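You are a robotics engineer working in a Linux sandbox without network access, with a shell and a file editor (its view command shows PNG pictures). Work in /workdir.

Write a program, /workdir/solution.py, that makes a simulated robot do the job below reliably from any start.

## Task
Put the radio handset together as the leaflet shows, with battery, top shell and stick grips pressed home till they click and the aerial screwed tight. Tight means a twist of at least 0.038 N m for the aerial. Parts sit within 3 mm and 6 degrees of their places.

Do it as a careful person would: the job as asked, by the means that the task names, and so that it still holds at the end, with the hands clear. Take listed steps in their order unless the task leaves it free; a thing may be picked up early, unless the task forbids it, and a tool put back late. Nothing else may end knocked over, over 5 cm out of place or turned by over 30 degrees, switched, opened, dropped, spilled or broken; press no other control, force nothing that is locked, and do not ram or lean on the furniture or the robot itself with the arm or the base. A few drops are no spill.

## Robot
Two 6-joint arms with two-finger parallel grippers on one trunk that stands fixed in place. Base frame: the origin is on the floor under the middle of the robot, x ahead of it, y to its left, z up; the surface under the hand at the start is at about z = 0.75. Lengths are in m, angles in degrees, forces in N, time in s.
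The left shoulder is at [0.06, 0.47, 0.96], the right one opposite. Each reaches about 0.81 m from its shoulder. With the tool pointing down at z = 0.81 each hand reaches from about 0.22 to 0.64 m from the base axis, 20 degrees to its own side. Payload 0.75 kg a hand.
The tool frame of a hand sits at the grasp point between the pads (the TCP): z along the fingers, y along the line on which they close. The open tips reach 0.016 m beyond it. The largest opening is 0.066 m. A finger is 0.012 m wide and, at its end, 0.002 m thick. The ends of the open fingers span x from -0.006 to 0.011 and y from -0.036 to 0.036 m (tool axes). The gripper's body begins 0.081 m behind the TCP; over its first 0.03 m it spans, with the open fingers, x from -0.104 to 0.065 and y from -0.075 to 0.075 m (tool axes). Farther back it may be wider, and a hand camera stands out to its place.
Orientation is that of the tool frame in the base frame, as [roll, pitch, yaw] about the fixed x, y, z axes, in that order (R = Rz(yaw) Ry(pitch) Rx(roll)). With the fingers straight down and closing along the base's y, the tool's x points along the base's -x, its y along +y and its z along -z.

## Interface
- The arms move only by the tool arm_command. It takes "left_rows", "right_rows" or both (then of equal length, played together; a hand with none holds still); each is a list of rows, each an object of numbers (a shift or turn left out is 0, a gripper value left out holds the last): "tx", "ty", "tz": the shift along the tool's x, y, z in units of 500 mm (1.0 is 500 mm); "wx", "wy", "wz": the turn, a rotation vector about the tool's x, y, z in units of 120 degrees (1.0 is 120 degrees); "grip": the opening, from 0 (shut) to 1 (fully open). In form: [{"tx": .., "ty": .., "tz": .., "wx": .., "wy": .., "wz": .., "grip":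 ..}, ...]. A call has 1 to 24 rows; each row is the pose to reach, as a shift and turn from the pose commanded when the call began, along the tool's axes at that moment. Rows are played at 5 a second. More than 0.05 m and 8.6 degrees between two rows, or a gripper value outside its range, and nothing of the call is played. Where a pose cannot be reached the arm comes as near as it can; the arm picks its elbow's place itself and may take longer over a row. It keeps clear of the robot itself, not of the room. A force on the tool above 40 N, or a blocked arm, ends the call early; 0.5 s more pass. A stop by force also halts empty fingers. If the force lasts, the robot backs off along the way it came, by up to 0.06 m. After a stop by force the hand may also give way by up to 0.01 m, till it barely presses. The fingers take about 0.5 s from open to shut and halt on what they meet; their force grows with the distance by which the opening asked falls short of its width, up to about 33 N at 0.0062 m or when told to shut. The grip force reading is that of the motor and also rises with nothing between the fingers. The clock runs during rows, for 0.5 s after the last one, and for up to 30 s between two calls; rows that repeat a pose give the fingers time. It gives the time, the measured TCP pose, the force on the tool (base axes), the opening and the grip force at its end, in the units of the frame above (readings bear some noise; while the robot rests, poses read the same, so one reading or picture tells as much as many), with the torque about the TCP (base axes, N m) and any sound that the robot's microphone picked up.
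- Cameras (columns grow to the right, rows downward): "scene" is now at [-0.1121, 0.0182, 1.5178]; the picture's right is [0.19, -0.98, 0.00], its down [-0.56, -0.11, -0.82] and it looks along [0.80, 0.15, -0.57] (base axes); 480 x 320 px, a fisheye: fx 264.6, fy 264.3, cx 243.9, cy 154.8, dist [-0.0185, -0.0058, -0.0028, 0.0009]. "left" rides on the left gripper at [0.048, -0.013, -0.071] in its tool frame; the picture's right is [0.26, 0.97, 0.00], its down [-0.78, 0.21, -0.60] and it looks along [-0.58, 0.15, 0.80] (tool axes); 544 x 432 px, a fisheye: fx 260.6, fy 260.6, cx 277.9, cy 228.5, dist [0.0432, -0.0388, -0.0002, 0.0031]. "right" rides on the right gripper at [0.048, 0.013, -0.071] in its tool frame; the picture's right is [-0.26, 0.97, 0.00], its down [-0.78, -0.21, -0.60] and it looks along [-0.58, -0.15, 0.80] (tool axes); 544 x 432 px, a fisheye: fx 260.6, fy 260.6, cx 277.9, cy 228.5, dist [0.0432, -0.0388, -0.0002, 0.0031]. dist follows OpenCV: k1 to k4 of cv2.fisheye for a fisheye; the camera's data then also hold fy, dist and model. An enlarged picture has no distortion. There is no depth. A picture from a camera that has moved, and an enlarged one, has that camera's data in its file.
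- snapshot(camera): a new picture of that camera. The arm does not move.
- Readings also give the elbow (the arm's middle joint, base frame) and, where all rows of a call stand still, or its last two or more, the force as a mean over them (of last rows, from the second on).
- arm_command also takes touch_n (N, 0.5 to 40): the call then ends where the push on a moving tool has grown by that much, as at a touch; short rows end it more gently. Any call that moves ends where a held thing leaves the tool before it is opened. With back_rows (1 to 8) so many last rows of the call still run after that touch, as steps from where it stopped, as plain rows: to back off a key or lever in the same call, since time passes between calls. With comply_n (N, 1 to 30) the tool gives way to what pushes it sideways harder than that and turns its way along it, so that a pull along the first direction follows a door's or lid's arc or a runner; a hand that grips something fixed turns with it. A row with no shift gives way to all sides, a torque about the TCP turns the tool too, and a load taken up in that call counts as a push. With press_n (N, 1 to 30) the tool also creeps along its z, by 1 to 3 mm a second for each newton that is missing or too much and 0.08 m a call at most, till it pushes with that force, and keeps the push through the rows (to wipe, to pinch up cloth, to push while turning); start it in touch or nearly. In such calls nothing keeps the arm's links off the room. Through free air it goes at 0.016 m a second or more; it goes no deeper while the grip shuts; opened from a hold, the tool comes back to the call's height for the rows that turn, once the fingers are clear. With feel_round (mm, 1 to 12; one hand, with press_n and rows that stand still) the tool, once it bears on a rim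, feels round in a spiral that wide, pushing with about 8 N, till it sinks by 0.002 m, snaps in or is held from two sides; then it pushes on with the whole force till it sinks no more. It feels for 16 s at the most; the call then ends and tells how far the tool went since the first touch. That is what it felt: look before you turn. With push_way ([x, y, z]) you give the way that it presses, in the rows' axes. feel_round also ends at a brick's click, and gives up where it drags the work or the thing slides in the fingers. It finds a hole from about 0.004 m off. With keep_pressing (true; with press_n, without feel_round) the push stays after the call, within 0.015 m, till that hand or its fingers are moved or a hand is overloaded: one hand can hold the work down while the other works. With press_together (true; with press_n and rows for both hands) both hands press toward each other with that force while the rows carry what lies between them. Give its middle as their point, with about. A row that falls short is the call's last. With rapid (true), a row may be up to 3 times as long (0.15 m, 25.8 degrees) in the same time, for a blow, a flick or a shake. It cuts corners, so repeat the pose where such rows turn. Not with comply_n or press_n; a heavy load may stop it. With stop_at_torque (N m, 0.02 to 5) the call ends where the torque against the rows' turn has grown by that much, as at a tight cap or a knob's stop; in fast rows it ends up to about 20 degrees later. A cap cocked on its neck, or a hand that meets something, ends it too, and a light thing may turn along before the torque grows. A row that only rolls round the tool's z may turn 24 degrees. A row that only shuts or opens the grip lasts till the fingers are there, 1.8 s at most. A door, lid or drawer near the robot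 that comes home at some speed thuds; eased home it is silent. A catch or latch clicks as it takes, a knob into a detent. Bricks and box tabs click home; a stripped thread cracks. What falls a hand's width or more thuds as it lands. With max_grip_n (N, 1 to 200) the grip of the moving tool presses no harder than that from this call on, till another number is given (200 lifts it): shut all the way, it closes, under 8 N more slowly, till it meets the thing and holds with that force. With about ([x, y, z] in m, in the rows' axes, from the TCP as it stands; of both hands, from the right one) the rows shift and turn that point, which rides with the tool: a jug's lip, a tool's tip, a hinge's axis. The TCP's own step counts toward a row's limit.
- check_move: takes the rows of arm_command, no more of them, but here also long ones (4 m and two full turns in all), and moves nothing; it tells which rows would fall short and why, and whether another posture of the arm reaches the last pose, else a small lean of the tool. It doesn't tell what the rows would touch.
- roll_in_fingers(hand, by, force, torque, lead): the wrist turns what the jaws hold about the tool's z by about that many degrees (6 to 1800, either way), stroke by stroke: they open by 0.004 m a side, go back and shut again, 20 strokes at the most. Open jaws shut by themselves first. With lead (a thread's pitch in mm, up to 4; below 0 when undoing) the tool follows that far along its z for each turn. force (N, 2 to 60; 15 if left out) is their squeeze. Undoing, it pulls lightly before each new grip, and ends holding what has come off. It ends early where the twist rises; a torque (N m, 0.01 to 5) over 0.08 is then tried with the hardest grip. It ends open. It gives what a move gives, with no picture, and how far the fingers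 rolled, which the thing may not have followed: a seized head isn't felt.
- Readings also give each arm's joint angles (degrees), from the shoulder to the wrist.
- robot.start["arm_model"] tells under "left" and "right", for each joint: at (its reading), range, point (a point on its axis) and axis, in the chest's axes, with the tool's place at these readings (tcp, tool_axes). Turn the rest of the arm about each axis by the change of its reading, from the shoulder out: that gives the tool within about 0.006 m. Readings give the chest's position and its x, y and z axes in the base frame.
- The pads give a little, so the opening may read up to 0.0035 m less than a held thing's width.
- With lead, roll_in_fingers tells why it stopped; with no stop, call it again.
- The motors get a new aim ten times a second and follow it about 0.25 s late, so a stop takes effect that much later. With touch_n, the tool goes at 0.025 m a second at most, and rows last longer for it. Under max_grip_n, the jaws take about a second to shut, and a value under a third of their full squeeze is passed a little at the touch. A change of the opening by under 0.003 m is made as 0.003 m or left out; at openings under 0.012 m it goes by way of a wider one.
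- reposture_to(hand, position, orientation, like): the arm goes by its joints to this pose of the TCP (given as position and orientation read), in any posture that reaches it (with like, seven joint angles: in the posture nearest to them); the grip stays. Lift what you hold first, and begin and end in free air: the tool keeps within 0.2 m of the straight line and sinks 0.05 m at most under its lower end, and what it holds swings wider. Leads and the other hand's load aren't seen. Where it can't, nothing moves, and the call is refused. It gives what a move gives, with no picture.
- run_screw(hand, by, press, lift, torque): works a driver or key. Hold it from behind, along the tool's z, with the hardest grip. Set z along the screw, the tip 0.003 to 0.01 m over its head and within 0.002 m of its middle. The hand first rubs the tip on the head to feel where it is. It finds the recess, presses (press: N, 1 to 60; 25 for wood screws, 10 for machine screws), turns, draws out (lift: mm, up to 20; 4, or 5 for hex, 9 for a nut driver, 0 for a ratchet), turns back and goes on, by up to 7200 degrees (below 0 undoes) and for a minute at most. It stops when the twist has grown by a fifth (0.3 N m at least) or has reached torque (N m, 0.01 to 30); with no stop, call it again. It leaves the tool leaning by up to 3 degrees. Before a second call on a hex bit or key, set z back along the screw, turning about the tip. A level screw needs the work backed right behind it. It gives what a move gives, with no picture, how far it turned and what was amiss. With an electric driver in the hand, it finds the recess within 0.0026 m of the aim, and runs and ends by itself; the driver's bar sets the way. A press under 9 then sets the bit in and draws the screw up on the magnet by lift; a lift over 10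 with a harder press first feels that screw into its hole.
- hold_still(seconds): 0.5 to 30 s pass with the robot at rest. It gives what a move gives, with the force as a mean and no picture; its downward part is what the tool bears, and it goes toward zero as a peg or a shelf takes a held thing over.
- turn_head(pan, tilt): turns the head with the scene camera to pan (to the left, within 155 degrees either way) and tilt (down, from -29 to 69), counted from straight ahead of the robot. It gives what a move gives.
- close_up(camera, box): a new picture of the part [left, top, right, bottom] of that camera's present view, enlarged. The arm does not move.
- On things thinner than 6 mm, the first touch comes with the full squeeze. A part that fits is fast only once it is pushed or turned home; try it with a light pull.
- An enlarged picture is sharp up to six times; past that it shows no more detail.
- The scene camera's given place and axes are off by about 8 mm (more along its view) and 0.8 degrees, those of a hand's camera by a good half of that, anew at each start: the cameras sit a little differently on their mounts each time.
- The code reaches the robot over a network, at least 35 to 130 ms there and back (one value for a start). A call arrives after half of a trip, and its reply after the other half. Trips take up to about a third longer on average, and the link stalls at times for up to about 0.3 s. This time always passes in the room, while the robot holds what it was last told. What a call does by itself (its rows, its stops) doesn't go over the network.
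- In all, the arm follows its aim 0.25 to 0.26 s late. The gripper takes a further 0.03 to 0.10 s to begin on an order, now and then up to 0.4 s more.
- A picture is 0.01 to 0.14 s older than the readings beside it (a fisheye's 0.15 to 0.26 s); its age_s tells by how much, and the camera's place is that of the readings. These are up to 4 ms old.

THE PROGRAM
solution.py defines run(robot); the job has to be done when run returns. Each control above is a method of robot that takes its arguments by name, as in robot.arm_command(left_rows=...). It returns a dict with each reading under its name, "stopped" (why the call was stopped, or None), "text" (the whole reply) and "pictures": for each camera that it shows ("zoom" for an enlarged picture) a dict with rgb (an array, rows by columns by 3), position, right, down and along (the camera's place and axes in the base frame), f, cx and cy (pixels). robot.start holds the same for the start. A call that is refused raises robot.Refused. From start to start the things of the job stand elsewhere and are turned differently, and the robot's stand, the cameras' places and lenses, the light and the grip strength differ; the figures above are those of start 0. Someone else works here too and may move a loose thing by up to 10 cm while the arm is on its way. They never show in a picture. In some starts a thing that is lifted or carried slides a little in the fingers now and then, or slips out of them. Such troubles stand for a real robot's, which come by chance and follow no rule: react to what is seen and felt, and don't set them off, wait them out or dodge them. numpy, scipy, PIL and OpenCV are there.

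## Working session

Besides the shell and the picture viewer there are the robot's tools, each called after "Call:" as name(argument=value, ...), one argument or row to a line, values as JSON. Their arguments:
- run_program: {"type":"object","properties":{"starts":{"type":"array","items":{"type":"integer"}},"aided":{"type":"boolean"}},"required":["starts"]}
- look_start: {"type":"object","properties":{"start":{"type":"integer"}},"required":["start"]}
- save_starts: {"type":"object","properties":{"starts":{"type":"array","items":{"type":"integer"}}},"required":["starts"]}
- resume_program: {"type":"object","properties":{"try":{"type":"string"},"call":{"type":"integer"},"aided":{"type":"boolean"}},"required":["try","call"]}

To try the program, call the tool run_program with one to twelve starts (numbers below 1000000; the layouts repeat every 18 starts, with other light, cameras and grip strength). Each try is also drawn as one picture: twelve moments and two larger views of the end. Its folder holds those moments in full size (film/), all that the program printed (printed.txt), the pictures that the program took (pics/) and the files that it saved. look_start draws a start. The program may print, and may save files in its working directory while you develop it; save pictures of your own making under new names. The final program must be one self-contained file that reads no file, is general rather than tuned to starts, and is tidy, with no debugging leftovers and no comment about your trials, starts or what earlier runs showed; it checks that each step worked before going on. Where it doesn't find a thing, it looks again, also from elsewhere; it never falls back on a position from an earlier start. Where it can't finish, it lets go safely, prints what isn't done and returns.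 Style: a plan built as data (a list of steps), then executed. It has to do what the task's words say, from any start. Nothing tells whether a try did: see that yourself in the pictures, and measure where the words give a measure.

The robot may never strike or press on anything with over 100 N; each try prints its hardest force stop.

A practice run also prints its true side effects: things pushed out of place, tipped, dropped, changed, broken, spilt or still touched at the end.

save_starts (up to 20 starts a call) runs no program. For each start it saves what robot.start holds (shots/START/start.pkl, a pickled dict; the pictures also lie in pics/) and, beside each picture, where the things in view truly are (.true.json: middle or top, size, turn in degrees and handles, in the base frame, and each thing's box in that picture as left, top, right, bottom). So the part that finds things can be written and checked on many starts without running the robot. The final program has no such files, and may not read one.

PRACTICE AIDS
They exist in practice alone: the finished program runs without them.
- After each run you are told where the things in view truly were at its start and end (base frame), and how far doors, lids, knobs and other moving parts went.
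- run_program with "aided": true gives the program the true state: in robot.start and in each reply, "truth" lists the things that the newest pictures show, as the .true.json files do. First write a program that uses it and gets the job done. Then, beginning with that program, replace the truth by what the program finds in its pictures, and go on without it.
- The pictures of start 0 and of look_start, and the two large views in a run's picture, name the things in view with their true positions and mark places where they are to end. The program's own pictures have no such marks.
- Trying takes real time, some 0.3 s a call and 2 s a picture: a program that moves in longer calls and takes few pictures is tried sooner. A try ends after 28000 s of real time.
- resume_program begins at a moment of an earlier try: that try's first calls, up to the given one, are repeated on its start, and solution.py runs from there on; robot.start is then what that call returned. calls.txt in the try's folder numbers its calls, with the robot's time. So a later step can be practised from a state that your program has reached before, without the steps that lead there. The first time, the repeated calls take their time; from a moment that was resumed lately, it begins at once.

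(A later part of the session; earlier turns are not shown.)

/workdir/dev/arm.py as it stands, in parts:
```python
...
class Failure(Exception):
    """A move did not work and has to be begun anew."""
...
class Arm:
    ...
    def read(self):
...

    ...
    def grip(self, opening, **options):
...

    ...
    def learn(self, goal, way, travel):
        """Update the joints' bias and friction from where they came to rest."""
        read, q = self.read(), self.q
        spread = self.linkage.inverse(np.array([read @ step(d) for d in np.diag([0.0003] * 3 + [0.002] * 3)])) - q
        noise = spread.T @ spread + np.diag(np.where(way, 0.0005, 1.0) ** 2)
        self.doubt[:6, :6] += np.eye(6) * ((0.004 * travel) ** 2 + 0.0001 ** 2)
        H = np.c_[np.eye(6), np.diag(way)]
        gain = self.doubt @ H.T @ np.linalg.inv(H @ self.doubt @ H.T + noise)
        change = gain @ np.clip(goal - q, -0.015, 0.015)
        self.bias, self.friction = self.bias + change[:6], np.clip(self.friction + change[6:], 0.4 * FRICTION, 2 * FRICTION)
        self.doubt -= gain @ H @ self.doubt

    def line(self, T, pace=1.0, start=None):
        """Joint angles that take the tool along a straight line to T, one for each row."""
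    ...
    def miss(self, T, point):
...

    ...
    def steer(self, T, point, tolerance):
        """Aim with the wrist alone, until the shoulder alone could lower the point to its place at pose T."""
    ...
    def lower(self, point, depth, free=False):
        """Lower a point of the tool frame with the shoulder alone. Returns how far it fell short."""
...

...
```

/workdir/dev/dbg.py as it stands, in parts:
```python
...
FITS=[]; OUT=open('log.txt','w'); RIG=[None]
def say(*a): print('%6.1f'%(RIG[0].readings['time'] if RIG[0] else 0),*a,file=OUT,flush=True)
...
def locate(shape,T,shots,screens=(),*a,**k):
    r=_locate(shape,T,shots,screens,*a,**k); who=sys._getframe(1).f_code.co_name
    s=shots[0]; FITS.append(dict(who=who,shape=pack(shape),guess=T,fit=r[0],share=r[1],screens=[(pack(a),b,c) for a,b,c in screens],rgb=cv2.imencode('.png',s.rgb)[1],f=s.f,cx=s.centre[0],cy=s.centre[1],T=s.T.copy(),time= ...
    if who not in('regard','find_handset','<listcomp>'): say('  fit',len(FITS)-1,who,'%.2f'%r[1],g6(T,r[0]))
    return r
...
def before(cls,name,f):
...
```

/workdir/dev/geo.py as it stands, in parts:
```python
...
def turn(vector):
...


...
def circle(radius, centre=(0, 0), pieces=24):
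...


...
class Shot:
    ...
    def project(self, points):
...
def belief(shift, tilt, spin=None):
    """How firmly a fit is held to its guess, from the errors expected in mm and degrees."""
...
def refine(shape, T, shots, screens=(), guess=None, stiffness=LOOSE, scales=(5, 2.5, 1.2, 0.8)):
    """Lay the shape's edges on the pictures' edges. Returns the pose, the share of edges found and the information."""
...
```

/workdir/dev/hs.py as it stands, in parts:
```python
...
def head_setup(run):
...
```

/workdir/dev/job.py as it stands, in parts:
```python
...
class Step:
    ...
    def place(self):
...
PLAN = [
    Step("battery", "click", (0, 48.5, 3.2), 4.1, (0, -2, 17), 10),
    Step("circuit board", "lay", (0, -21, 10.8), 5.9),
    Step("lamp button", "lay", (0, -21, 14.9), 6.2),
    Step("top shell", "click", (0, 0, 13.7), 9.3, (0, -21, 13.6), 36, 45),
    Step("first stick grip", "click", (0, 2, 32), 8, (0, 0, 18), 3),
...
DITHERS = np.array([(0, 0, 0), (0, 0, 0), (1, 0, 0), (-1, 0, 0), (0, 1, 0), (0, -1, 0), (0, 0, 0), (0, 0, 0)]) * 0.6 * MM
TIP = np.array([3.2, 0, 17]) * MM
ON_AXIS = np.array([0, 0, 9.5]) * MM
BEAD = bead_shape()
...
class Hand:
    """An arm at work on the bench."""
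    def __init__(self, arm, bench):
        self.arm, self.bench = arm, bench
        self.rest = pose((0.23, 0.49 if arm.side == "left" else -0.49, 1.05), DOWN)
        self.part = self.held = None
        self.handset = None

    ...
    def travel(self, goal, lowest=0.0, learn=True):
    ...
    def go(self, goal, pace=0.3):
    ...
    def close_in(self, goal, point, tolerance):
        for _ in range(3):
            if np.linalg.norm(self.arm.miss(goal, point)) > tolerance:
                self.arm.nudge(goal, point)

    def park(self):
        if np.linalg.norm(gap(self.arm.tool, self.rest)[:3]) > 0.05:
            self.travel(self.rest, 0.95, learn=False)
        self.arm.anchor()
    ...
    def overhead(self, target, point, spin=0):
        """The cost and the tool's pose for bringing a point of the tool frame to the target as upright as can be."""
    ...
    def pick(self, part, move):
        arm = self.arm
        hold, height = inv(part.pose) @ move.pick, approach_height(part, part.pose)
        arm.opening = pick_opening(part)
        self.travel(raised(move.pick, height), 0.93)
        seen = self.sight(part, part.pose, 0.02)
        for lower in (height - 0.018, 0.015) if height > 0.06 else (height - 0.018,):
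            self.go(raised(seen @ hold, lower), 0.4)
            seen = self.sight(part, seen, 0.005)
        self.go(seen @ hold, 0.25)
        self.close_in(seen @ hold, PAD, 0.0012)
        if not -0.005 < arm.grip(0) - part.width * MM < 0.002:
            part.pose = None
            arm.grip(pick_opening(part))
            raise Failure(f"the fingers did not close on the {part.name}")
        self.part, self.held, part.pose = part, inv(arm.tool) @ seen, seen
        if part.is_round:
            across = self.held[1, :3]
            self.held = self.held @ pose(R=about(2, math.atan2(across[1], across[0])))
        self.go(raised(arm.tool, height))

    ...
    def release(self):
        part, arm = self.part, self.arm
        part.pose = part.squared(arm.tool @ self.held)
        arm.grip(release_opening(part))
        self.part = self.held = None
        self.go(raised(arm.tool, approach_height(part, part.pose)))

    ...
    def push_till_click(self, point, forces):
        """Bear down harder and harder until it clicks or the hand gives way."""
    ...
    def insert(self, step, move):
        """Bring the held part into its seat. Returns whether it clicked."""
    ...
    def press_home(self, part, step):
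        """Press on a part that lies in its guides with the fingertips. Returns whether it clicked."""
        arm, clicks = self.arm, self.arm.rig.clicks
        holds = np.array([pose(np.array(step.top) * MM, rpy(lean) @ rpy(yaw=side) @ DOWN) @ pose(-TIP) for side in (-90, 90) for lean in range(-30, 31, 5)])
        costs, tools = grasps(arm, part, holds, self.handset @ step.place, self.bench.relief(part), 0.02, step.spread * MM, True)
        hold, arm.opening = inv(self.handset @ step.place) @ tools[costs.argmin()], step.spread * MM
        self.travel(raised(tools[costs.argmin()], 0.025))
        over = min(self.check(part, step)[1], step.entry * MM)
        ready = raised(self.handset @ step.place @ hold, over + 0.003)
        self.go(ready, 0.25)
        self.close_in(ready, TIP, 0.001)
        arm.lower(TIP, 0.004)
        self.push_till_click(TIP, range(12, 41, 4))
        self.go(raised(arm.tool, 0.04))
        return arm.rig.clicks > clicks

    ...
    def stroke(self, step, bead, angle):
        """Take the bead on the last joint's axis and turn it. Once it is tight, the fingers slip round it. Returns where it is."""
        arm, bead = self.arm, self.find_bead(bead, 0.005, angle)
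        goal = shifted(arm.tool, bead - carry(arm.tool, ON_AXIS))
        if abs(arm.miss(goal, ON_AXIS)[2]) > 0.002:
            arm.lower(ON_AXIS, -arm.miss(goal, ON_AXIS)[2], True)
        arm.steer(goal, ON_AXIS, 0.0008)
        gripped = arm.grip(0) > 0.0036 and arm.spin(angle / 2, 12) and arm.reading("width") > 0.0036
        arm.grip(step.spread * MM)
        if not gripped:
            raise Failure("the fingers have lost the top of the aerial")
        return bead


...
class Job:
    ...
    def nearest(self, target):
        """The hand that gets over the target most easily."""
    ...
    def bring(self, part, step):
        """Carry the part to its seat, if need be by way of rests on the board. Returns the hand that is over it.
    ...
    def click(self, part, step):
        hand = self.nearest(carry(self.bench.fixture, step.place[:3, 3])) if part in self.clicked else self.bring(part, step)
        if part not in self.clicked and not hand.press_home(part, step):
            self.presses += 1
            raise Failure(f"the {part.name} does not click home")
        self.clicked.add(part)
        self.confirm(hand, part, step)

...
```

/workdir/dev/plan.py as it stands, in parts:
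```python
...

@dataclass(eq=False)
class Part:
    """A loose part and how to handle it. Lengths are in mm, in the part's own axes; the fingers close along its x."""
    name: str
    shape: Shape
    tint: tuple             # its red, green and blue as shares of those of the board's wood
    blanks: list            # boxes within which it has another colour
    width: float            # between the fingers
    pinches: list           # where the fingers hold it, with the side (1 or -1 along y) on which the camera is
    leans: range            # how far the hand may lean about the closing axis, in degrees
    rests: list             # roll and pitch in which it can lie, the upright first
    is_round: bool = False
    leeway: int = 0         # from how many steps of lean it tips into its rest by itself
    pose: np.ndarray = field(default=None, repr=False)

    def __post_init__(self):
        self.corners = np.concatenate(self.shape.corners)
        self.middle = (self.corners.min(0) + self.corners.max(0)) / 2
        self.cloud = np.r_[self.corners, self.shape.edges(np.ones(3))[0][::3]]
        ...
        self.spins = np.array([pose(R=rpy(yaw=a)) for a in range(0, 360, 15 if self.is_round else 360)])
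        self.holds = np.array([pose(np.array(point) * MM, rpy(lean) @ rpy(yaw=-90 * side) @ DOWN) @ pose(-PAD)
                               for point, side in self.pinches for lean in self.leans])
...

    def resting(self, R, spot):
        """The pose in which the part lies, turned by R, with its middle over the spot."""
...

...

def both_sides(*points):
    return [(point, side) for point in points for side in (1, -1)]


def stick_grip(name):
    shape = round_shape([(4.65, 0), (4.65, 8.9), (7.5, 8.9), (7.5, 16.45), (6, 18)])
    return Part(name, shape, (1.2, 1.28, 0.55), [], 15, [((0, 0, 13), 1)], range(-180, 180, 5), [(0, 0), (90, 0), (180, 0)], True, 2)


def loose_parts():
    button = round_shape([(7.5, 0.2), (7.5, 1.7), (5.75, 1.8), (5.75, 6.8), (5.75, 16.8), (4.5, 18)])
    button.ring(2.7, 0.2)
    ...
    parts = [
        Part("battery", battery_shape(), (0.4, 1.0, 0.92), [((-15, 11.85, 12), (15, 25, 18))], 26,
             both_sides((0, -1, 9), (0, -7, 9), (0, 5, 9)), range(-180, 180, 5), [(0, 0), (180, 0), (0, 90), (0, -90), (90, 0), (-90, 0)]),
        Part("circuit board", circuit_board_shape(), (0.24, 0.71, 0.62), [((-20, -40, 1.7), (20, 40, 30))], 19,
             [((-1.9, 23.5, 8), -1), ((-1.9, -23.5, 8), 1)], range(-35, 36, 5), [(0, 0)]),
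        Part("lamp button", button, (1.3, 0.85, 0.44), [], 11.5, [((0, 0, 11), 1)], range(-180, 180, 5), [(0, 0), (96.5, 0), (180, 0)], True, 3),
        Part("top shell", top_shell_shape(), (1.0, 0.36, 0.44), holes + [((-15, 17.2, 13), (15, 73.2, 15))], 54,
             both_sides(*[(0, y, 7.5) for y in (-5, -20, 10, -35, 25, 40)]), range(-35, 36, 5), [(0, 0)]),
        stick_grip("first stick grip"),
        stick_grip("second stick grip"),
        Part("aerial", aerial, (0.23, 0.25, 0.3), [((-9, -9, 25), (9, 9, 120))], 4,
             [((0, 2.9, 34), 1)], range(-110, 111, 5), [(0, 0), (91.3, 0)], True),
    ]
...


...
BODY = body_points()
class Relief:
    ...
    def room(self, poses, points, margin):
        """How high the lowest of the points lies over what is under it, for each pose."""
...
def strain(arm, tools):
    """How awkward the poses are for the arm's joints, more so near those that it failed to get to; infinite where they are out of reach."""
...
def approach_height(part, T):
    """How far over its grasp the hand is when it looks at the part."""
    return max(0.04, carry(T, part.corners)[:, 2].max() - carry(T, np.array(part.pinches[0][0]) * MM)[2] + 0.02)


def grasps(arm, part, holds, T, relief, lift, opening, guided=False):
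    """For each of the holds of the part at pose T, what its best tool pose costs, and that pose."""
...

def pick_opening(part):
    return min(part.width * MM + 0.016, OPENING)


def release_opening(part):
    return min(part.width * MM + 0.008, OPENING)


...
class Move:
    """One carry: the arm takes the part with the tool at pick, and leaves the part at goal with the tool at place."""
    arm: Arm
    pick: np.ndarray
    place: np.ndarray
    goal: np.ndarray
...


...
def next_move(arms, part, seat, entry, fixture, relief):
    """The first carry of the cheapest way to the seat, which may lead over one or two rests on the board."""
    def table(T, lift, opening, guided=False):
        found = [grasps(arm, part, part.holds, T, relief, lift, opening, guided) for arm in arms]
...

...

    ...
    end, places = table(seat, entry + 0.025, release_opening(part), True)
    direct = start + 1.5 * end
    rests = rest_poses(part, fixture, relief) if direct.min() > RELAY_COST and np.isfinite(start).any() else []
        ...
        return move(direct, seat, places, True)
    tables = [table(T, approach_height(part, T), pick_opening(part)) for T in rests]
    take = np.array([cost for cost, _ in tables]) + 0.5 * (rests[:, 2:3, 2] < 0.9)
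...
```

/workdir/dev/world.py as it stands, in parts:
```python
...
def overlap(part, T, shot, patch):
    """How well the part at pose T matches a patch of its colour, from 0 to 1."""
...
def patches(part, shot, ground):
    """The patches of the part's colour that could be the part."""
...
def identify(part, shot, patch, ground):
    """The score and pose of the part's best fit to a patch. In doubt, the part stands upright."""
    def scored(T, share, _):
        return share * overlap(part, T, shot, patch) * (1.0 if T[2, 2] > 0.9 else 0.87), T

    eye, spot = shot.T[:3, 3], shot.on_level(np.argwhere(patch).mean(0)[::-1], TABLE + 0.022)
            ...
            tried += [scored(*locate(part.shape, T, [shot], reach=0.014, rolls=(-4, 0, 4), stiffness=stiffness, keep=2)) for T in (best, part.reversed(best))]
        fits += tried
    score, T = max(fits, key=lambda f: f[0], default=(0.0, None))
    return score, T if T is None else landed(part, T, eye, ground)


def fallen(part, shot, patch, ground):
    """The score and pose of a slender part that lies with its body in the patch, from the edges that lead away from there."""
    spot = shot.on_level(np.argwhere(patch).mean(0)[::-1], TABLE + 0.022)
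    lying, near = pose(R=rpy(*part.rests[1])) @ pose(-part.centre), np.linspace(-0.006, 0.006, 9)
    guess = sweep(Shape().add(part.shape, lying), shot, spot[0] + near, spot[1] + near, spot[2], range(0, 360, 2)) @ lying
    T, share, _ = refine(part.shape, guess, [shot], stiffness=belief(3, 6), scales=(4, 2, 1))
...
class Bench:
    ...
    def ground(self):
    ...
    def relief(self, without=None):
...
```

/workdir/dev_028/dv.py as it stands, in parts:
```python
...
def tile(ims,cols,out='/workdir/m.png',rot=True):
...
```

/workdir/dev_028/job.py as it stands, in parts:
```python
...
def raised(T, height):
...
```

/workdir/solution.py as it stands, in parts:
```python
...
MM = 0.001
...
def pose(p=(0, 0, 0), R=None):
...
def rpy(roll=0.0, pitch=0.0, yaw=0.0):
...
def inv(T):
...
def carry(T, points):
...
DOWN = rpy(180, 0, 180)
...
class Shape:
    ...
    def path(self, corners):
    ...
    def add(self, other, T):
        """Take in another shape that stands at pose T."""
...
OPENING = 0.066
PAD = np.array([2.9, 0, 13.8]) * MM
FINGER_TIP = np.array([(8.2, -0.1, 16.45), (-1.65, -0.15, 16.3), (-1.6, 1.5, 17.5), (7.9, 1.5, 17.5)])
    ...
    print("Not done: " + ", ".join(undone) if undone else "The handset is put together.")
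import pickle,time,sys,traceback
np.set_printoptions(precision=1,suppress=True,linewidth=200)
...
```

```bash
cd /workdir/dev; awk '$1>=660 && $1<=695' /workdir/runs/037_start310/log.txt | cut -c1-175; grep -h " bead " /workdir/runs/037*/log.txt | awk -F'off' '{print $2}' | tr -d '[]' | awk '$3>-10{r=sqrt($1*$1+$2*$2); n++; if(r>3)a++; if(r>5)b++; if($3>2||$3<-2)c++} END{print n,a,b,c}'
```

```text
 660.1       J l plan [ -0.8   0.6  66.9  -0.  -67.5  -0.4] err [-3.3  2.4 -3.9  1.4 -1.8 -3.9] b [  2.  -20.7 -11.7  -1.6  -6.5  -2. ] f [ 4.5 12.7  7.6  1.8  3.3  3.1] 1
 660.1   lean 0 [ -54.2   39.6   56.9   -2.9   84.2 -119.9]
 663.0   fit 186 find_bead 0.63 [ 0.4 -0.1 -0.2 -0.  -0.  -0. ]
 666.1   fit 187 find_bead 0.81 [-0.4  0.5  0.3 -0.   0.   0. ]
 666.1   bead [ -1.5 -67.4 145.8] off [-1.   3.2 -1. ]
 667.8       J l plan [ 0.   0.   0.   5.1 14.8 -0.5] err [  0.3  -0.5   2.1  -0.8 -10.2  -6.8] b [  2.1 -19.  -15.   -1.   -3.3   1.4] f [ 4.5 12.7  7.6  1.8  3.3  3.1] 1
 669.2       J l plan [0.  0.  0.  0.1 8.1 7.1] err [ 0.1 -0.2  0.  -0.1 -7.7 -1.8] b [  2.2 -18.  -16.9  -1.2  -1.4   2. ] f [ 4.5 12.7  7.6  1.8  3.3  3.1] 1
 670.6       J l plan [ 0.   0.   0.  -0.2  7.6  1.9] err [ 0.3 -0.3  0.5 -0.7 -6.4 -1.5] b [  2.2 -17.4 -18.2  -1.3  -0.2   2.3] f [ 4.5 12.7  7.7  1.8  3.4  3.1] 1
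 671.9       J l plan [ 0.   0.   0.  -0.2  5.8  1.9] err [-0.6  1.1 -2.9  0.8  2.5  2.4] b [  2.3 -17.6 -17.8  -1.6  -0.6   1.8] f [ 4.5 12.7  7.6  1.9  3.4  3.1] 1
 673.1   grip 0.0 -> 5.6  32.7 N
 677.6     spun to 119 w 5.6 [-0.1  0.9 -0.4]
 679.6   fit 188 find_bead 0.72 [ 0.9 -0.2 -0.4 -0.  -0.   0. ]
 682.7   fit 189 find_bead 0.78 [ 0.5 -0.9 -0.5 -0.  -0.   0. ]
 682.7   bead [ -0.9 -67.9 144.6] off [-2.7  1.9 -4.7]
 685.2       J l plan [0.  8.8 0.  0.  0.  0. ] err [  0.1   1.3 -12.6  -1.    8.1   1.7] b [  2.3 -17.8 -17.4  -1.6  -0.8   1.8] f [ 4.5 12.7  7.7  1.9  3.4  3.1] 1
 685.2     lower 4.7 short 3.1
 686.6       J l plan [ 0.   0.   0.  -4.4 17.6 -1.1] err [-0.2 -0.3 -2.6 -4.3  4.4  1.3] b [  2.1 -18.1 -16.9  -0.6  -1.4   1.6] f [ 4.5 12.7  7.6  1.8  3.3  3.1] 1
 687.9       J l plan [ 0.   0.   0.   4.6 -1.8 -1.5] err [ 0.1  0.1 -8.9  1.1  3.9  0.7] b [  2.1 -18.3 -16.5  -0.9  -1.8   1.5] f [ 4.5 12.7  7.7  1.8  3.4  3.1] 1
 689.3       J l plan [ 0.   0.   0.  -1.3  5.1 -0.6] err [ 0.9 -0.2 -5.9 -0.2  0.3  3.1] b [  2.1 -18.3 -16.4  -0.9  -1.9   1.1] f [ 4.5 12.7  7.7  1.8  3.4  3.1] 1
 690.7       J l plan [ 0.   0.   0.  -2.1  5.6 -2.1] err [ -0.    1.8 -14.4  -3.4   9.8   1.7] b [  2.  -18.7 -15.6  -0.4  -2.7   0.9] f [ 4.5 12.7  7.6  1.8  3.3  3.1] 1
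 692.0       J l plan [ 0.   0.   0.   3.6  4.5 -1.9] err [ -0.6   4.7 -21.6  -0.3  10.1   0.1] b [  2.  -19.1 -14.9  -0.4  -3.6   0.9] f [ 4.5 12.7  7.6  1.8  3.3  3.1] 1
 693.2   grip 0.0 -> 0.0  22.1 N
 694.4   FAILURE the fingers have lost the top of the aerial @ stroke new screw
111 2  33
```

```bash
cd /workdir/dev; cat > t46.py <<'E'
import glob,re,numpy as np
np.set_printoptions(precision=1,suppress=True,linewidth=200)
R=re.compile(r'^ *([\d.]+) +J (\w) plan \[(.*?)\] err \[(.*?)\] b \[(.*?)\] f \[(.*?)\] (\d)')
rows=[]
for d in sorted(glob.glob('/workdir/runs/03[67]_*')):
    step=None
    for l in open(d+'/log.txt'):
        if '=====' in l: step=l.split('=====')[1].split('cpu')[0].strip()
        m=R.match(l)
        if m:
            p,e,b,f=(np.array(m[k].split(),float) for k in (3,4,5,6)); rows.append((d[-3:],float(m[1]),m[2],step,p,e,b,f,int(m[7])))
z=[r for r in rows if r[4][2]==0 and r[8]]
E=np.array([r[5][2] for r in z]); print(len(z),np.percentile(E,[1,5,25,50,75,95,99]))
for r in z:
    if abs(r[5][2])>5: print(r[0],r[1],r[2],r[3][:12],r[4],r[5],r[6][1:3],r[7][1:3])
E
python3 t46.py | head -70
```

```text
1076 [-8.9 -4.3 -1.3 -0.2  0.8  3.2  5.9]
217 545.5 l click second [0.  0.  0.  8.1 1.1 1.3] [-0.  -0.2 10.7 -1.1 -6.7  0.4] [-27.1  -6.1] [13.1  5.7]
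217 580.2 l click second [ 0.   0.   0.   1.9 -4.4  3.5] [-0.5 -0.6  5.8  1.5 -1.  -1.1] [-25.9  -5.4] [13.3  5.6]
218 76.5 l click batter [ -1.   39.8  -0.    2.2 -42.    1.4] [-0.7  1.7 -6.7 -2.2 -0.  -0.2] [-24.4  -5.1] [12.4  6.2]
218 402.9 r click first  [ 0.   0.   0.   0.5  4.3 -2. ] [-1.  -1.2  7.8  1.4 -7.4  0.1] [-21.8  -9.8] [14.1  6.6]
223 409.8 l click first  [ 0.  -1.   0.  -1.2  7.1 -2.1] [-0.4 -5.3  9.5 -0.1 -1.9 -3.3] [-24.2  -7. ] [13.1  6.9]
223 618.6 r screw aerial [0.  0.  0.  3.5 2.5 1.3] [ -0.3  -0.6  10.5  -2.9 -10.1   1.6] [-16.7 -16.7] [13.3  4.9]
224 253.7 l lay lamp but [ 0.   0.   0.  -1.9 -8.1  0.5] [ -0.2   1.2 -10.    1.4  -4.1   0.5] [-21.7 -10.6] [13.7 10.2]
224 443.6 r click first  [ 0.  -3.1  0.   9.9  3.4 -8.1] [ 0.5  1.7 -8.3  0.5  6.1  1.8] [-21.7 -14. ] [14.3  6. ]
224 551.7 r click second [ 0.   0.   0.  -0.5 -2.9 -0.8] [-0.7  0.6  5.5 -3.8 -2.  -1.1] [-26.6  -5.9] [13.8  6.2]
224 553.1 r click second [ 0.   0.   0.   5.3 -3.6  0.1] [ 0.5 -0.8  6.2 -1.1 -6.5  0.5] [-26.3  -6.4] [13.8  6.2]
224 679.6 r screw aerial [ 0.   0.   0.  -5.1 -1.6  3.2] [-0.4 -0.  -5.9  3.6  6.7 -1.5] [-20.6 -12.2] [13.3  6.2]
228 352.6 r lay lamp but [ 0.   0.   0.   0.3 -3.7 -1.8] [-0.2  0.1 -9.8 -0.5  8.1  1.6] [-20.7 -11.4] [15.   5.4]
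306 461.7 r click second [ 0.  -4.9  0.   1.   1.9 -2.6] [-0.3  5.8 -8.9  1.4 -1.9 -3. ] [-21.  -12.8] [15.6  8.3]
309 645.1 r lay aerial [ 0.   0.   0.   2.5  5.1 -0.7] [ 0.1  0.2 -5.8  0.7  5.7  1.6] [-24.7 -10.7] [13.9  7.9]
309 740.8 l screw aerial [0.  3.8 0.  0.  0.  0. ] [-0.1 -4.7  7.2 -1.2 -1.  -6.9] [-19.3 -14.2] [13.4  6. ]
310 175.4 l lay circuit  [ 0.   0.   0.  -4.5 -1.6  1.1] [ 0.3  0.1  5.6 -2.1 -6.2  2.5] [-26.   -5.2] [13.1  8.2]
310 685.2 l screw aerial [0.  8.8 0.  0.  0.  0. ] [  0.1   1.3 -12.6  -1.    8.1   1.7] [-17.8 -17.4] [12.7  7.7]
310 687.9 l screw aerial [ 0.   0.   0.   4.6 -1.8 -1.5] [ 0.1  0.1 -8.9  1.1  3.9  0.7] [-18.3 -16.5] [12.7  7.7]
310 689.3 l screw aerial [ 0.   0.   0.  -1.3  5.1 -0.6] [ 0.9 -0.2 -5.9 -0.2  0.3  3.1] [-18.3 -16.4] [12.7  7.7]
310 690.7 l screw aerial [ 0.   0.   0.  -2.1  5.6 -2.1] [ -0.    1.8 -14.4  -3.4   9.8   1.7] [-18.7 -15.6] [12.7  7.6]
310 692.0 l screw aerial [ 0.   0.   0.   3.6  4.5 -1.9] [ -0.6   4.7 -21.6  -0.3  10.1   0.1] [-19.1 -14.9] [12.7  7.6]
310 738.2 l screw aerial [ 0.   0.   0.   1.2 -4.9  1.6] [ 0.5 -0.9  5.3 -1.8 -1.7  2.7] [-28.8  -2.9] [12.7  7.6]
310 789.3 l screw aerial [0.  4.1 0.  0.  0.  0. ] [ 0.   0.9 -9.  -0.6 15.6 -3.7] [-28.7  -3.1] [12.7  7.6]
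310 792.2 l screw aerial [ 0.   0.   0.  -3.2 -5.   0.7] [-0.4 -0.4 -6.4  2.6  9.3 -1.3] [-29.4  -1.8] [12.7  7.6]
310 804.8 l screw aerial [0.  7.2 0.  0.  0.  0. ] [ 0.6 -6.4  7.1 -0.7 -5.5 -0.7] [-28.3  -2.9] [12.7  7.6]
315 145.4 l click batter [ 0.   4.9  0.   1.1  6.5 -0.8] [ 0.  -2.2 -7.   0.1 11.8  1.3] [-23.3 -11.3] [12.8  9.3]
315 147.0 l click batter [ 0.   5.6  0.  -0.4 -5.1 -0.6] [-0.1  0.9 -6.3 -0.5  8.6  0.7] [-23.4 -10.2] [12.8  9.3]
315 454.6 r click top sh [0.  1.7 0.  0.9 4.7 0.9] [-0.4  3.5 -7.9  0.6  5.8  2.3] [-19.7 -15.5] [14.4  8. ]
315 712.0 r screw aerial [0. 4. 0. 0. 0. 0.] [ 0.2  3.7 -8.2 -0.1  2.1 -6.7] [-21.9 -12.8] [14.5  7.8]
315 726.4 r screw aerial [0.  5.4 0.  0.  0.  0. ] [-0.2  1.6 -9.2  1.3  8.6 -7. ] [-22.6 -11.5] [14.5  7.8]
315 790.0 r screw aerial [ 0.   0.   0.  -0.3  8.2 -1.4] [-0.  -0.5 -5.1 -2.   5.9 -3.1] [-21.6 -13.7] [14.5  7.9]
316 143.4 l lay circuit  [  0.   41.7   0.   -6.5 -52.5  10.3] [ 0.6  2.1 -6.   2.4 -2.1 -0.1] [-23.   -6.7] [13.3  4.4]
316 228.0 l lay lamp but [ 0.   0.   0.  -2.4  6.8  1.5] [ 0.3  2.3 -7.9  1.4 14.6 -2. ] [-20.6 -11.4] [13.4  4.9]
316 672.8 r screw aerial [ 0.   0.   0.  -3.9  5.8  0.4] [-0.3  0.6 -9.2  0.3 12.8 -0.4] [-18.8 -20.6] [12.8  8.5]
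316 686.3 r screw aerial [ 0. 10.  0.  0.  0.  0.] [ 0.4  0.  -6.5 -0.2  0.4 -1.4] [-18.8 -20.6] [12.8  8.5]
316 687.7 r screw aerial [0.  0.  0.  0.5 8.4 1.8] [-0.   1.1 -6.6  2.9  8.9  3.3] [-19.1 -19.8] [12.8  8.5]
316 703.7 r screw aerial [ 0.   0.   0.  -1.7 12.2  2.1] [-0.   0.6 -5.3 -2.   6.8  1.8] [-19.3 -19.1] [12.8  8.5]
316 732.1 r screw aerial [0.  4.1 0.  0.  0.  0. ] [-0.   2.1 -8.9  0.2  6.7 -3.4] [-18.9 -20.3] [12.8  8.6]
316 733.5 r screw aerial [ 0.   0.   0.   9.2 -0.3  2.7] [-0.1 -0.9 -6.8  1.8  5.6  2. ] [-19.  -20.1] [12.8  8.6]
316 747.1 r screw aerial [ 0.   0.   0.   2.4  6.6 -0.1] [ 0.1  0.4 -5.8  4.4  6.9  0.2] [-18.8 -20.2] [12.8  8.5]
317 478.6 l click first  [ 0.  -2.5  0.   8.5 -4.1 -3. ] [-0.4  1.5 -5.2  1.1 -0.3 -1.4] [-24.  -14.5] [14.1  7.7]
317 660.2 r lay aerial [  0.    0.    0.    4.3 -10.3  -0.5] [ 0.5 -1.9  7.5 -3.2 -6.2  1.4] [-23.8  -5. ] [14.5  4.2]
317 727.4 l screw aerial [ 0.   0.   0.  -3.1 -7.7  1.6] [ 0.1  1.4 -5.2  3.9 10.  -1.4] [-22.   -8.2] [14.  8.]
317 759.2 l screw aerial [ 0.   0.   0.   5.8 -2.3 -0.5] [-0.5 -0.6  5.1  1.2 -2.7 -2.8] [-21.9  -8.3] [14.  8.]
320 625.2 l screw aerial [ 0.   0.   0.  -3.9  0.1  0.3] [-0.5  1.4 -5.3 -2.  10.5 -2.1] [-23.6  -6.2] [13.   6.7]
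320 651.5 l screw aerial [ 0.   0.   0.  -2.5 -3.2  0.3] [-0.5 -0.3  7.2 -1.1 -7.7  3.4] [-23.5  -6.4] [13.   6.7]
320 705.0 l screw aerial [ 0.   0.   0.   4.2  0.1 -0.4] [-0.1 -1.8  5.1  0.1 -6.2 -5.3] [-24.1  -5.4] [13.   6.7]
320 737.8 l screw aerial [  0.    0.    0.   -4.4 -12.2   3.7] [-0.1 -0.7 -5.9  0.2 11.5  1.5] [-24.4  -4.2] [13.   6.7]
321 292.9 r lay lamp but [ 0.   0.   0.   2.  -2.1 -1.3] [ 0.7  0.1 -5.5 -4.   9.   3.9] [-21.  -14.8] [13.9  8.9]
321 330.9 r click top sh [ 0.  -3.5  0.  -1.2  4.1  4.3] [ -0.2   4.2 -10.    0.2   2.6  -2.7] [-18.6 -18.3] [14.4  7.3]
321 332.8 r click top sh [ 0.   1.2  0.  -0.2  7.5  4.8] [  0.2   7.7 -12.1  -2.5  -3.9   2.7] [-19.8 -17. ] [13.8  8. ]
321 595.5 r lay aerial [ 0.   0.   0.  -3.9  3.2  4.3] [-0.1  1.  -5.3 -0.4  9.6  0.3] [-21.  -15.5] [14.   7.1]
321 693.0 r screw aerial [ 0.   0.   0.  -0.5 -3.6  3.6] [ 0.1 -2.5  7.1  0.9 -8.8 -1.7] [-23.2  -6.3] [14.1  7. ]
322 277.1 r lay lamp but [ 0.   0.   0.  -0.8 -4.   0.4] [ 0.9 -2.7  5.8 -3.6 -9.4  0.8] [-23.8 -10.6] [14.2  7.6]
322 299.1 r lay lamp but [ 0.   0.   0.  -0.9 -3.3  3.4] [ 0.1  0.5 -6.7  0.9  9.4 -3.3] [-24.2 -10.9] [14.7  7.3]
322 430.1 r click first  [ 0.   0.   0.   8.3  2.3 -2.5] [-0.1  0.3 -8.3 -1.2  5.3  2.2] [-24.7  -8.2] [14.4  7.2]
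322 568.4 r click second [ 0.  -1.1  0.  -5.1 -2.2  5.2] [  0.2  -2.8   9.1  -0.2 -12.2  -0. ] [-24.6  -9.3] [14.6  6.9]
```

```bash
cd /workdir/dev; cat >> t46.py <<'E'
print('----')
for j in (0,1,2):
    prs=[(a[5][j],b[5][j]) for a,b in zip(rows,rows[1:]) if a[0]==b[0] and a[2]==b[2] and a[4][j]==0 and b[4][j]==0 and a[8] and b[8] and b[1]-a[1]<20]
    P=np.array(prs); print(j,len(P),'sd',P.std(0),'corr %.2f'%np.corrcoef(P.T)[0,1],'next after >3: %.1f, after <-3: %.1f'%(P[P[:,0]>3,1].mean(),P[P[:,0]<-3,1].mean()))
B=np.array([r[6][2] for r in z])
for lo in range(-22,2,3):
    m=(B>=lo)&(B<lo+3)
    if m.any(): print(lo,m.sum(),'%.1f %.1f'%(E[m].mean(),E[m].std()))
P=np.array([r[5][4] for r in z]); print('pitch vs elbow',np.polyfit(E,P,1),np.corrcoef(E,P)[0,1], P.std(), (P-np.polyval(np.polyfit(E,P,1),E)).std())
E
python3 t46.py | sed -n '/----/,$p'
```

```text
----
0 773 sd [0.4 0.4] corr -0.24 next after >3: nan, after <-3: nan
1 608 sd [0.8 0.8] corr -0.34 next after >3: nan, after <-3: nan
2 767 sd [2.5 2.5] corr 0.23 next after >3: 0.4, after <-3: -2.1
-22 25 -3.0 3.2
-19 24 -2.2 5.0
-16 97 -1.1 3.4
-13 343 -0.6 2.2
-10 361 -0.0 1.7
-7 189 0.5 2.5
-4 36 -0.0 3.0
-1 1 2.4 0.0
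pitch vs elbow [-0.8 -0.4] -0.5017639534393878 4.078083954641399 3.527561325752177/workdir/dev/t46.py:19: RuntimeWarning: Mean of empty slice.
  P=np.array(prs); print(j,len(P),'sd',P.std(0),'corr %.2f'%np.corrcoef(P.T)[0,1],'next after >3: %.1f, after <-3: %.1f'%(P[P[:,0]>3,1].mean(),P[P[:,0]<-3,1].mean()))
numpy/_core/_methods.py:144: RuntimeWarning: invalid value encountered in scalar divide
  ret = ret.dtype.type(ret / rcount)
```

```bash
cd /workdir/dev; cp /workdir/solution.py /tmp/sol_037_dbg.py; mkdir -p /tmp/v037; cp *.py /tmp/v037/; python3 - <<'E'
p=open('plan.py').read()
p=p.replace('''    """A loose part and how to handle it. Lengths are in mm, in the part's own axes; the fingers close along its x."""''','''    """A loose part and how to handle it. Lengths are in mm, in the part's own axes."""''')
p=p.replace('''    width: float            # between the fingers
    pinches: list           # where the fingers hold it, with the side (1 or -1 along y) on which the camera is
''','''    pinches: dict           # for each width between the fingers: where they hold it, and by how many degrees they close off its x
''')
a=p.index("        self.holds = np.array([pose(np.array(point)"); b=p.index("    def resting(")
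p=p[:a]+'''        self.holds = {width * MM: np.array([hold_at(point, heading, lean, PAD) for point, heading in pinches for lean in self.leans])
                      for width, pinches in self.pinches.items()}
        self.hold_costs = np.repeat([0.15 * (k // 2) for k in range(sum(map(len, self.pinches.values())))], len(self.leans))
        self.pinch = np.array(next(iter(self.pinches.values()))[0][0]) * MM

'''+p[b:]
p=p.replace('''@dataclass(eq=False)
class Part:''','''def hold_at(point, heading, lean, spot):
    """The tool's pose in a part's axes, with a spot of the fingers at the point (mm). They close along the heading and lean about that line."""
    return pose(np.array(point) * MM, rpy(lean, 0, heading) @ rpy(yaw=-90) @ DOWN) @ pose(-spot)


@dataclass(eq=False)
class Part:''')
p=p.replace('''def both_sides(*points):
    return [(point, side) for point in points for side in (1, -1)]''','''def both_ways(heading, *points):
    return [(point, heading + half) for point in points for half in (0, 180)]''')
p=p.replace("[], 15, [((0, 0, 13), 1)], range","[], {15: [((0, 0, 13), 0)]}, range")
p=p.replace('''[((-15, 11.85, 12), (15, 25, 18))], 26,
             both_sides((0, -1, 9), (0, -7, 9), (0, 5, 9)), range(-180, 180, 5), [(0, 0), (180, 0), (0, 90), (0, -90), (90, 0), (-90, 0)]),''','''[((-15, 11.85, 12), (15, 25, 18))],
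             {26: both_ways(0, (0, -1, 9), (0, -7, 9), (0, 5, 9)), 48: both_ways(90, (-4, 0, 8.5), (4, 0, 8.5))},
             range(-180, 180, 5), [(0, 0), (180, 0), (0, 90), (0, -90), (90, 0), (-90, 0)]),''')
p=p.replace('''[((-20, -40, 1.7), (20, 40, 30))], 19,
             [((-1.9, 23.5, 8), -1), ((-1.9, -23.5, 8), 1)], range''','''[((-20, -40, 1.7), (20, 40, 30))],
             {19: [((-1.9, 23.5, 8), 180), ((-1.9, -23.5, 8), 0)]}, range''')
p=p.replace("[], 11.5, [((0, 0, 11), 1)], range","[], {11.5: [((0, 0, 11), 0)]}, range")
p=p.replace('''(15, 73.2, 15))], 54,
             both_sides(*[(0, y, 7.5) for y in (-5, -20, 10, -35, 25, 40)]), range''','''(15, 73.2, 15))],
             {54: both_ways(0, *[(0, y, 7.5) for y in (-5, -20, 10, -35, 25, 40)])}, range''')
p=p.replace('''(9, 9, 120))], 4,
             [((0, 2.9, 34), 1)], range''','''(9, 9, 120))],
             {4: [((0, 2.9, 34), 0)]}, range''')
p=p.replace("carry(T, np.array(part.pinches[0][0]) * MM)[2]","carry(T, part.pinch)[2]")
p=p.replace('''def pick_opening(part):
    return min(part.width * MM + 0.016, OPENING)


def release_opening(part):
    return min(part.width * MM + 0.008, OPENING)
''','''def pick_opening(width):
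    return min(width + 0.016, OPENING)


def release_opening(width):
    return min(width + 0.008, OPENING)
''')
p=p.replace('''    arm: Arm
    pick: np.ndarray''','''    arm: Arm
    width: float
    pick: np.ndarray''')
a=p.index("    def table(T, lift"); b=p.index("    direct = start + 1.5 * end")
p=p[:a]+'''    def table(T, lift, opening=pick_opening, guided=False):
        found = [grasps(arm, part, holds, T, relief, lift, opening(width), guided) for arm in arms for width, holds in part.holds.items()]
        return np.concatenate([cost for cost, _ in found]) + np.tile(part.hold_costs / 2, len(arms)), np.concatenate([tools for _, tools in found])

    def move(way, goal, places, last):
        k = int(way.argmin())
        return Move(*takers[k], picks[k], places[k], goal, last, way[k]) if np.isfinite(way[k]) else None

    takers = [(arm, width) for arm in arms for width, holds in part.holds.items() for _ in holds]
    start, picks = table(part.pose, approach_height(part, part.pose))
    end, places = table(seat, entry + 0.025, release_opening, True)
'''+p[b:]
p=p.replace("table(T, approach_height(part, T), pick_opening(part)) for T in rests","table(T, approach_height(part, T)) for T in rests")
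open('plan.py','w').write(p)

j=open('job.py').read()
j=j.replace("        self.part = self.held = None\n        self.handset = None","        self.part = self.held = self.width = self.handset = None")
j=j.replace("arm.opening = pick_opening(part)","arm.opening, self.width = pick_opening(move.width), move.width")
j=j.replace("arm.grip(0) - part.width * MM < 0.002","arm.grip(0) - move.width < 0.002")
j=j.replace("arm.grip(pick_opening(part))","arm.grip(pick_opening(move.width))")
j=j.replace("release_opening(part)","release_opening(self.width)")
j=j.replace('''        holds = np.array([pose(np.array(step.top) * MM, rpy(lean) @ rpy(yaw=side) @ DOWN) @ pose(-TIP) for side in (-90, 90) for lean in range(-30, 31, 5)])
''','''        holds = np.array([hold_at(step.top, heading, lean, TIP + np.clip(lean / 5, -1, 1) * HALF_TIP) for heading in (0, 180) for lean in range(-30, 31, 5)])
''')
j=j.replace('''        ready = raised(self.handset @ step.place @ hold, over + 0.003)
        self.go(ready, 0.25)
        self.close_in(ready, TIP, 0.001)
        arm.lower(TIP, 0.004)
        self.push_till_click(TIP, range(12, 41, 4))''','''        ready, point = raised(self.handset @ step.place @ hold, over + 0.003), carry(inv(hold), np.array(step.top) * MM)
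        self.go(ready, 0.25)
        self.close_in(ready, point, 0.001)
        arm.lower(point, 0.004)
        self.push_till_click(point, range(12, 41, 4))''')
j=j.replace("TIP = np.array([3.2, 0, 17]) * MM\n","TIP, HALF_TIP = np.array([3.2, 0, 17]) * MM, np.array([4.3, 0, 0]) * MM\n")
j=j.replace('''        hand = self.nearest(carry(self.bench.fixture, step.place[:3, 3])) if part in self.clicked else self.bring(part, step)
        if part not in self.clicked and not hand.press_home(part, step):
            self.presses += 1
            raise Failure(f"the {part.name} does not click home")
        self.clicked.add(part)
''','''        target = carry(self.bench.fixture, step.place[:3, 3])
        hand = self.nearest(target) if part in self.clicked else self.bring(part, step)
        if part not in self.clicked:
            hand = self.nearest(target)
            if not hand.press_home(part, step):
                self.presses += 1
                raise Failure(f"the {part.name} does not click home")
            self.clicked.add(part)
''')
j=j.replace('''        if abs(arm.miss(goal, ON_AXIS)[2]) > 0.002:
            arm.lower(ON_AXIS, -arm.miss(goal, ON_AXIS)[2], True)
        arm.steer(goal, ON_AXIS, 0.0008)
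''','''        for _ in range(3):
            if abs(arm.miss(goal, ON_AXIS)[2]) > 0.002:
                arm.lower(ON_AXIS, -arm.miss(goal, ON_AXIS)[2], True)
            arm.steer(goal, ON_AXIS, 0.0008)
            if abs(arm.miss(goal, ON_AXIS)[2]) < 0.0035:
                break
''')
open('job.py','w').write(j)

a=open('arm.py').read()
a=a.replace('''        """Update the joints' bias and friction from where they came to rest."""''','''        """Update the joints' bias and friction from where they came to rest. A joint that slipped unbidden has too much bias that way."""''')
a=a.replace('''        change = gain @ np.clip(goal - q, -0.015, 0.015)
''','''        short = np.clip(goal - q, -0.015, 0.015)
        change = gain @ short + np.r_[0.7 * (way == 0) * (short - np.clip(short, -0.0025, 0.0025)), np.zeros(6)]
''')
open('arm.py','w').write(a)
E
cat > t47.py <<'E'
from job import *
for lean in (-20,20):
  for h in (0,180):
    H=hold_at((0,0,0),h,lean,TIP+np.clip(lean/5,-1,1)*HALF_TIP); print(lean,h,np.round(carry(H,FINGER_TIP[2:]*MM*(1,0,1))*1e3,1).tolist(), 'cam',np.round(carry(H,(0.048,0,-0.071))*1e3), 'close',H[:3,1].round(2))
import sys; sys.path.insert(0,'/tmp/v037')
new=loose_parts(); ns={}; src=open('/tmp/sol_037_dbg.py').read(); exec(src[:src.index('import pickle,time')],ns); old=ns['loose_parts']()
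for n in new:
    A=next(iter(new[n].holds.values())); B=old[n].holds
    print(n,A.shape,B.shape,max(np.abs(B-a).reshape(len(B),-1).max(1).min() for a in A))
E
python3 t47.py
```

```text
-20 0 [[0.0, -0.6, -0.3], [-0.0, 8.3, -3.5]] cam [-0. 76. 66.] close [1. 0. 0.]
-20 180 [[-0.0, 0.6, -0.3], [-0.0, -8.3, -3.5]] cam [  0. -76.  66.] close [-1. -0.  0.]
20 0 [[0.0, -8.4, -3.6], [0.0, 0.5, -0.3]] cam [-0.  8. 97.] close [1. 0. 0.]
20 180 [[0.0, 8.4, -3.6], [-0.0, -0.5, -0.3]] cam [ 0. -8. 97.] close [-1.  0.  0.]
battery (432, 4, 4) (432, 4, 4) 5.66553889764798e-16
circuit board (30, 4, 4) (30, 4, 4) 3.4377201694471015e-16
lamp button (72, 4, 4) (72, 4, 4) 0.0
top shell (180, 4, 4) (180, 4, 4) 3.4377201694471015e-16
first stick grip (72, 4, 4) (72, 4, 4) 0.0
second stick grip (72, 4, 4) (72, 4, 4) 0.0
aerial (45, 4, 4) (45, 4, 4) 0.0
```

```bash
cd /workdir/dev; sed -i 's/TIP + np.clip(lean \/ 5, -1, 1) \* HALF_TIP/TIP - np.clip(lean \/ 5, -1, 1) * HALF_TIP/' job.py; sed -i 's/(-4, 0, 8.5), (4, 0, 8.5)/(-6, 0, 8.5), (6, 0, 8.5)/' plan.py; python3 - <<'E'
w=open('world.py').read()
w=w.replace('''        fits += tried
    score, T = max(fits, key=lambda f: f[0], default=(0.0, None))
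''','''        fits += tried
    fits.sort(key=lambda f: -f[0])
    if fits and 0.15 < fits[0][0] < 0.6 and not part.slender:
        tilts = [turn(math.radians(angle) * np.r_[way, 0]) for angle in ((7, 14) if part.overhangs else (15, 30)) for way in circle(1, pieces=8)]
        upright = max((f for f in fits if f[1][2, 2] > 0.9), key=lambda f: f[0], default=fits[0])
        for _, T in [fits[0]] + [upright] * (upright is not fits[0]):
            guesses = [pose(carry(T, part.centre), R @ T[:3, :3]) @ pose(-part.centre) for R in tilts]
            fits += [scored(*refine(part.shape, U, [shot], stiffness=belief(3, 10), scales=(3, 2, 1)), 0.85) for U in guesses]
    score, T = max(fits, key=lambda f: f[0], default=(0.0, None))
''')
w=w.replace('''    """The score and pose of the part's best fit to a patch. In doubt, the part stands upright."""
    def scored(T, share, _):
        return share * overlap(part, T, shot, patch) * (1.0 if T[2, 2] > 0.9 else 0.87), T
''','''    """The score and pose of the part's best fit to a patch. In doubt, the part stands upright and leans on nothing."""
    def scored(T, share, _, odds=1.0):
        return odds * share * overlap(part, T, shot, patch) * (1.0 if T[2, 2] > 0.85 else 0.87), T
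''')
open('world.py','w').write(w)
E
time python3 t44.py; cat t33.py
```

```text
059 818 [([-15, 109, 13], [-1.0, 23.0, 71.0], '0.64')]
061 1744 [([-16, 109, 14], [-2.0, 24.0, 70.0], '0.64')]
068 1069 [([-15, 109, 13], [-1.0, 24.0, 71.0], '0.63')]
072 1258 [([-16, 109, 14], [-3.0, 23.0, 70.0], '0.77')]
074 1744 [([-16, 109, 14], [-2.0, 24.0, 70.0], '0.64')]
from hs import *
from truth import things_of,poses_from
import time,os
names=sys.argv[1].split(',')
for run in sys.argv[2:]:
    try: b,shots,mk=head_setup(run)
    except Exception as e: print(run,'skip'); continue
    k=int(run.split('start')[1]); ref=loose_parts(); F,_=poses_from(things_of(k),ref); g=b.ground(); row=run
    for p in b.parts.values():
        if not any(n in p.name for n in names) or ref[p.name].pose is None: continue
        true=inv(F)@ref[p.name].pose; t=time.time(); row+=' | '+p.name[:6]
        for sh in shots[3:13]:
            if sh.T[2,3]<1.3: continue
            c=sh.project(carry(b.fixture@true,p.centre))
            for m in patches(p,sh,g):
                if np.linalg.norm(np.argwhere(m).mean(0)[::-1]-c)/sh.f>0.02: continue
                s,T=identify(p,sh,m,g)
                if T is None: continue
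                U=inv(b.fixture)@T; ang=np.degrees(np.arccos(np.clip(U[:3,2]@true[:3,2],-1,1))) if p.is_round else np.degrees(np.linalg.norm(gap(U,true)[3:]))
                row+=' %.2f'%s+('(%d!)'%ang if ang>12 else '')+('B' if back_to_front(p,T,sh) else '')+('' if p.is_round or back_to_front(p,p.reversed(T),sh) else '?')
    print(row,flush=True)
real	0m9.599s
user	0m11.709s
sys	0m0.228s
```

```bash
cd /workdir/dev; cat > drop.py <<'E'
del PLAN[1:]
Job.ATTEMPTS=14
_pick=Hand.pick; DROPS=[0,None]
def pick(s,part,move):
    _pick(s,part,move)
    if DROPS[1] is None: DROPS[1]=np.random.default_rng(int(abs(s.arm.rig.robot.start['left_position'][0]*1e4)+abs(s.arm.rig.robot.start['pictures']['scene']['f']*1e3)))
    if not move.last or DROPS[0]>=2: return
    DROPS[0]+=1; r=DROPS[1]; mode=r.integers(4); F=s.bench.fixture
    spot=[(r.uniform(-.015,.015),r.uniform(-.05,.07)),(r.choice([-1,1])*r.uniform(.03,.05),r.uniform(-.06,.08)),(-.08,r.uniform(-.03,.08)),(-.075,r.uniform(-.03,.08))][mode]
    sg=r.choice([-1,1]); tilt=[rpy(r.uniform(-10,10)),rpy(r.uniform(-15,15)),rpy(sg*55),rpy(sg*40,-25)][mode]
    best=None
    for spin in r.permutation([-90,-60,-30,0,30,60,90]):
        T=s.overhead(carry(F,(*spot,0.06 if mode!=2 else 0.045)),PAD,spin)[1]@pose(PAD,tilt)@pose(-PAD)
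        if np.isfinite(strain(s.arm,T)) and s.bench.relief(part).room(T,BODY,2)>0.005: best=T; break
    say(' >> DROP',mode,np.round(spot,3),best is not None)
    if best is None: return
    s.travel(best); s.arm.grip(0.066); s.go(raised(s.arm.tool,0.03))
    raise Failure('practice drop')
Hand.pick=pick
before(Hand,'set_down',lambda s,g,p:say('  goal',(inv(s.bench.fixture)@g)[:3,3]*1e3,Rotation.from_matrix(g[:3,:3]).as_euler('xyz',degrees=True),'w',s.width))
E
sed -i "s/if who not in('regard','find_handset','<listcomp>')/if who not in('regard','find_handset','<listcomp>','identify')/" dbg.py
python3 - <<'E'
d=open('/workdir/dev/dbg.py').read()
d=d.replace("    s=shots[0]; FITS.append(","    if who=='identify': return r\n    s=shots[0]; FITS.append(")
open('/workdir/dev/dbg.py','w').write(d)
E
./b dbg.py drop.py; (timeout 550 python3 t33.py battery,shell,board,lamp,first $(ls /workdir/runs | grep 037_ | head -12) > /tmp/t33.out 2>&1; cat /tmp/t33.out | cut -c1-260)
```

```text
037_start306 | batter 0.74 0.76 0.77 | circui 0.58 0.62 0.62 | lamp b 0.61 0.62 0.71 0.81 | top sh 0.79 0.77 0.80 | first  0.43 0.49 0.50
037_start307 | batter 0.71 0.72 0.70 0.71 | circui 0.58 0.66 0.68 0.70 | lamp b 0.51(95!) 0.57(95!) 0.51(14!) 0.51(14!) | top sh 0.80 0.86 0.86 | first  0.56 0.71 0.67
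037_start309 | batter 0.60 0.61 0.64 0.60(96!) | circui 0.60 0.58 0.61 | lamp b 0.60 0.61 0.66 | top sh 0.77 0.84 0.85 | first  0.62 0.65 0.67 0.65 0.65
037_start310 | batter 0.79 0.78 0.82 | circui 0.56 0.57 0.61 0.60 | lamp b 0.59 0.65 | top sh 0.77(14!) 0.89(15!) 0.87(15!) | first  0.62 0.66 0.65 0.67
037_start315 | batter 0.86 0.85 0.87 | circui 0.60 0.65 0.66 0.69 | lamp b 0.59 0.65 0.66 | top sh 0.74 0.87 0.84 | first  0.60 0.55(13!) 0.68 0.70 0.69
037_start316 | batter 0.66 0.73 0.73 | circui 0.59 0.67 0.69 | lamp b 0.55 0.69 | top sh 0.83 0.90 0.87 | first  0.43 0.49 0.51
037_start317 | batter 0.85 0.78 0.79 | circui 0.56? 0.62 0.61 0.62 | lamp b 0.60 0.65 0.64 0.63 | top sh 0.72 0.85 0.86 | first  0.57 0.70
037_start318 | batter 0.70 0.72 0.72 0.73 | circui 0.60 0.74 0.73 0.68 | lamp b 0.52 0.53 0.59 | top sh 0.79 0.87 0.86 0.86 | first  0.60 0.74 0.69 0.74
037_start319 | batter 0.72 0.70 0.75 0.74 | circui 0.65 0.70 | lamp b 0.61 0.68 0.69 0.67 | top sh 0.78 0.87 0.85 0.86 | first  0.55 0.62 0.62 0.62
037_start320 | batter 0.69 0.68 0.71 0.70 | circui 0.61 0.58 0.65 | lamp b 0.57 0.65 0.63 | top sh 0.85 0.90 0.90 | first  0.47 0.54 0.48 0.54 0.55
037_start321 | batter 0.80 0.79 0.79 0.79 0.79 | circui 0.59 0.67 0.68 0.67 | lamp b 0.63 0.70 0.71 0.70 0.70 | top sh 0.78(22!) 0.84(22!) 0.82(22!) | first  0.65 0.62 0.71
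037_start322 | batter 0.67 0.67 0.67 | circui 0.61 0.69 0.66 | lamp b 0.56 0.69 0.69 0.65 | top sh 0.87 0.91 0.90 0.92 | first  0.47 0.43 0.51 0.51 0.51
```

```bash
cd /workdir/dev; sed -i 's/if fits and 0.15 < fits\[0\]\[0\] < 0.6 and not part.slender:/if fits and 0.15 < fits[0][0] < 0.6 and not part.is_round:/' world.py; cat > t48.py <<'E'
from hs import *
b,shots,mk=head_setup('037_start309'); p=b.parts['battery']; g=b.ground(); ims=[]
for k,sh in enumerate(shots[3:13]):
    if sh.T[2,3]<1.3: continue
    c=sh.project(carry(b.fixture,(0.096,0.061,0.009)))
    for m in patches(p,sh,g):
        if np.linalg.norm(np.argwhere(m).mean(0)[::-1]-c)/sh.f>0.02: continue
        s,T=identify(p,sh,m,g); print(k,int(sh.f),'%.2f'%s,Rotation.from_matrix(T[:3,:3]).as_euler('xyz',degrees=True).round(),c.round(),sh.size)
E
python3 t48.py; ./b dbg.py drop.py
```

```text
0 804 0.60 [-1.  0. 76.] [353. 130.] [480 480]
1 753 0.61 [-0.  0. 76.] [ 27. 143.] [480 480]
2 1723 0.64 [-0.  1. 77.] [246. 237.] [480 480]
3 1607 0.60 [ -6. -16. 173.] [458. 145.] [480 480]
```

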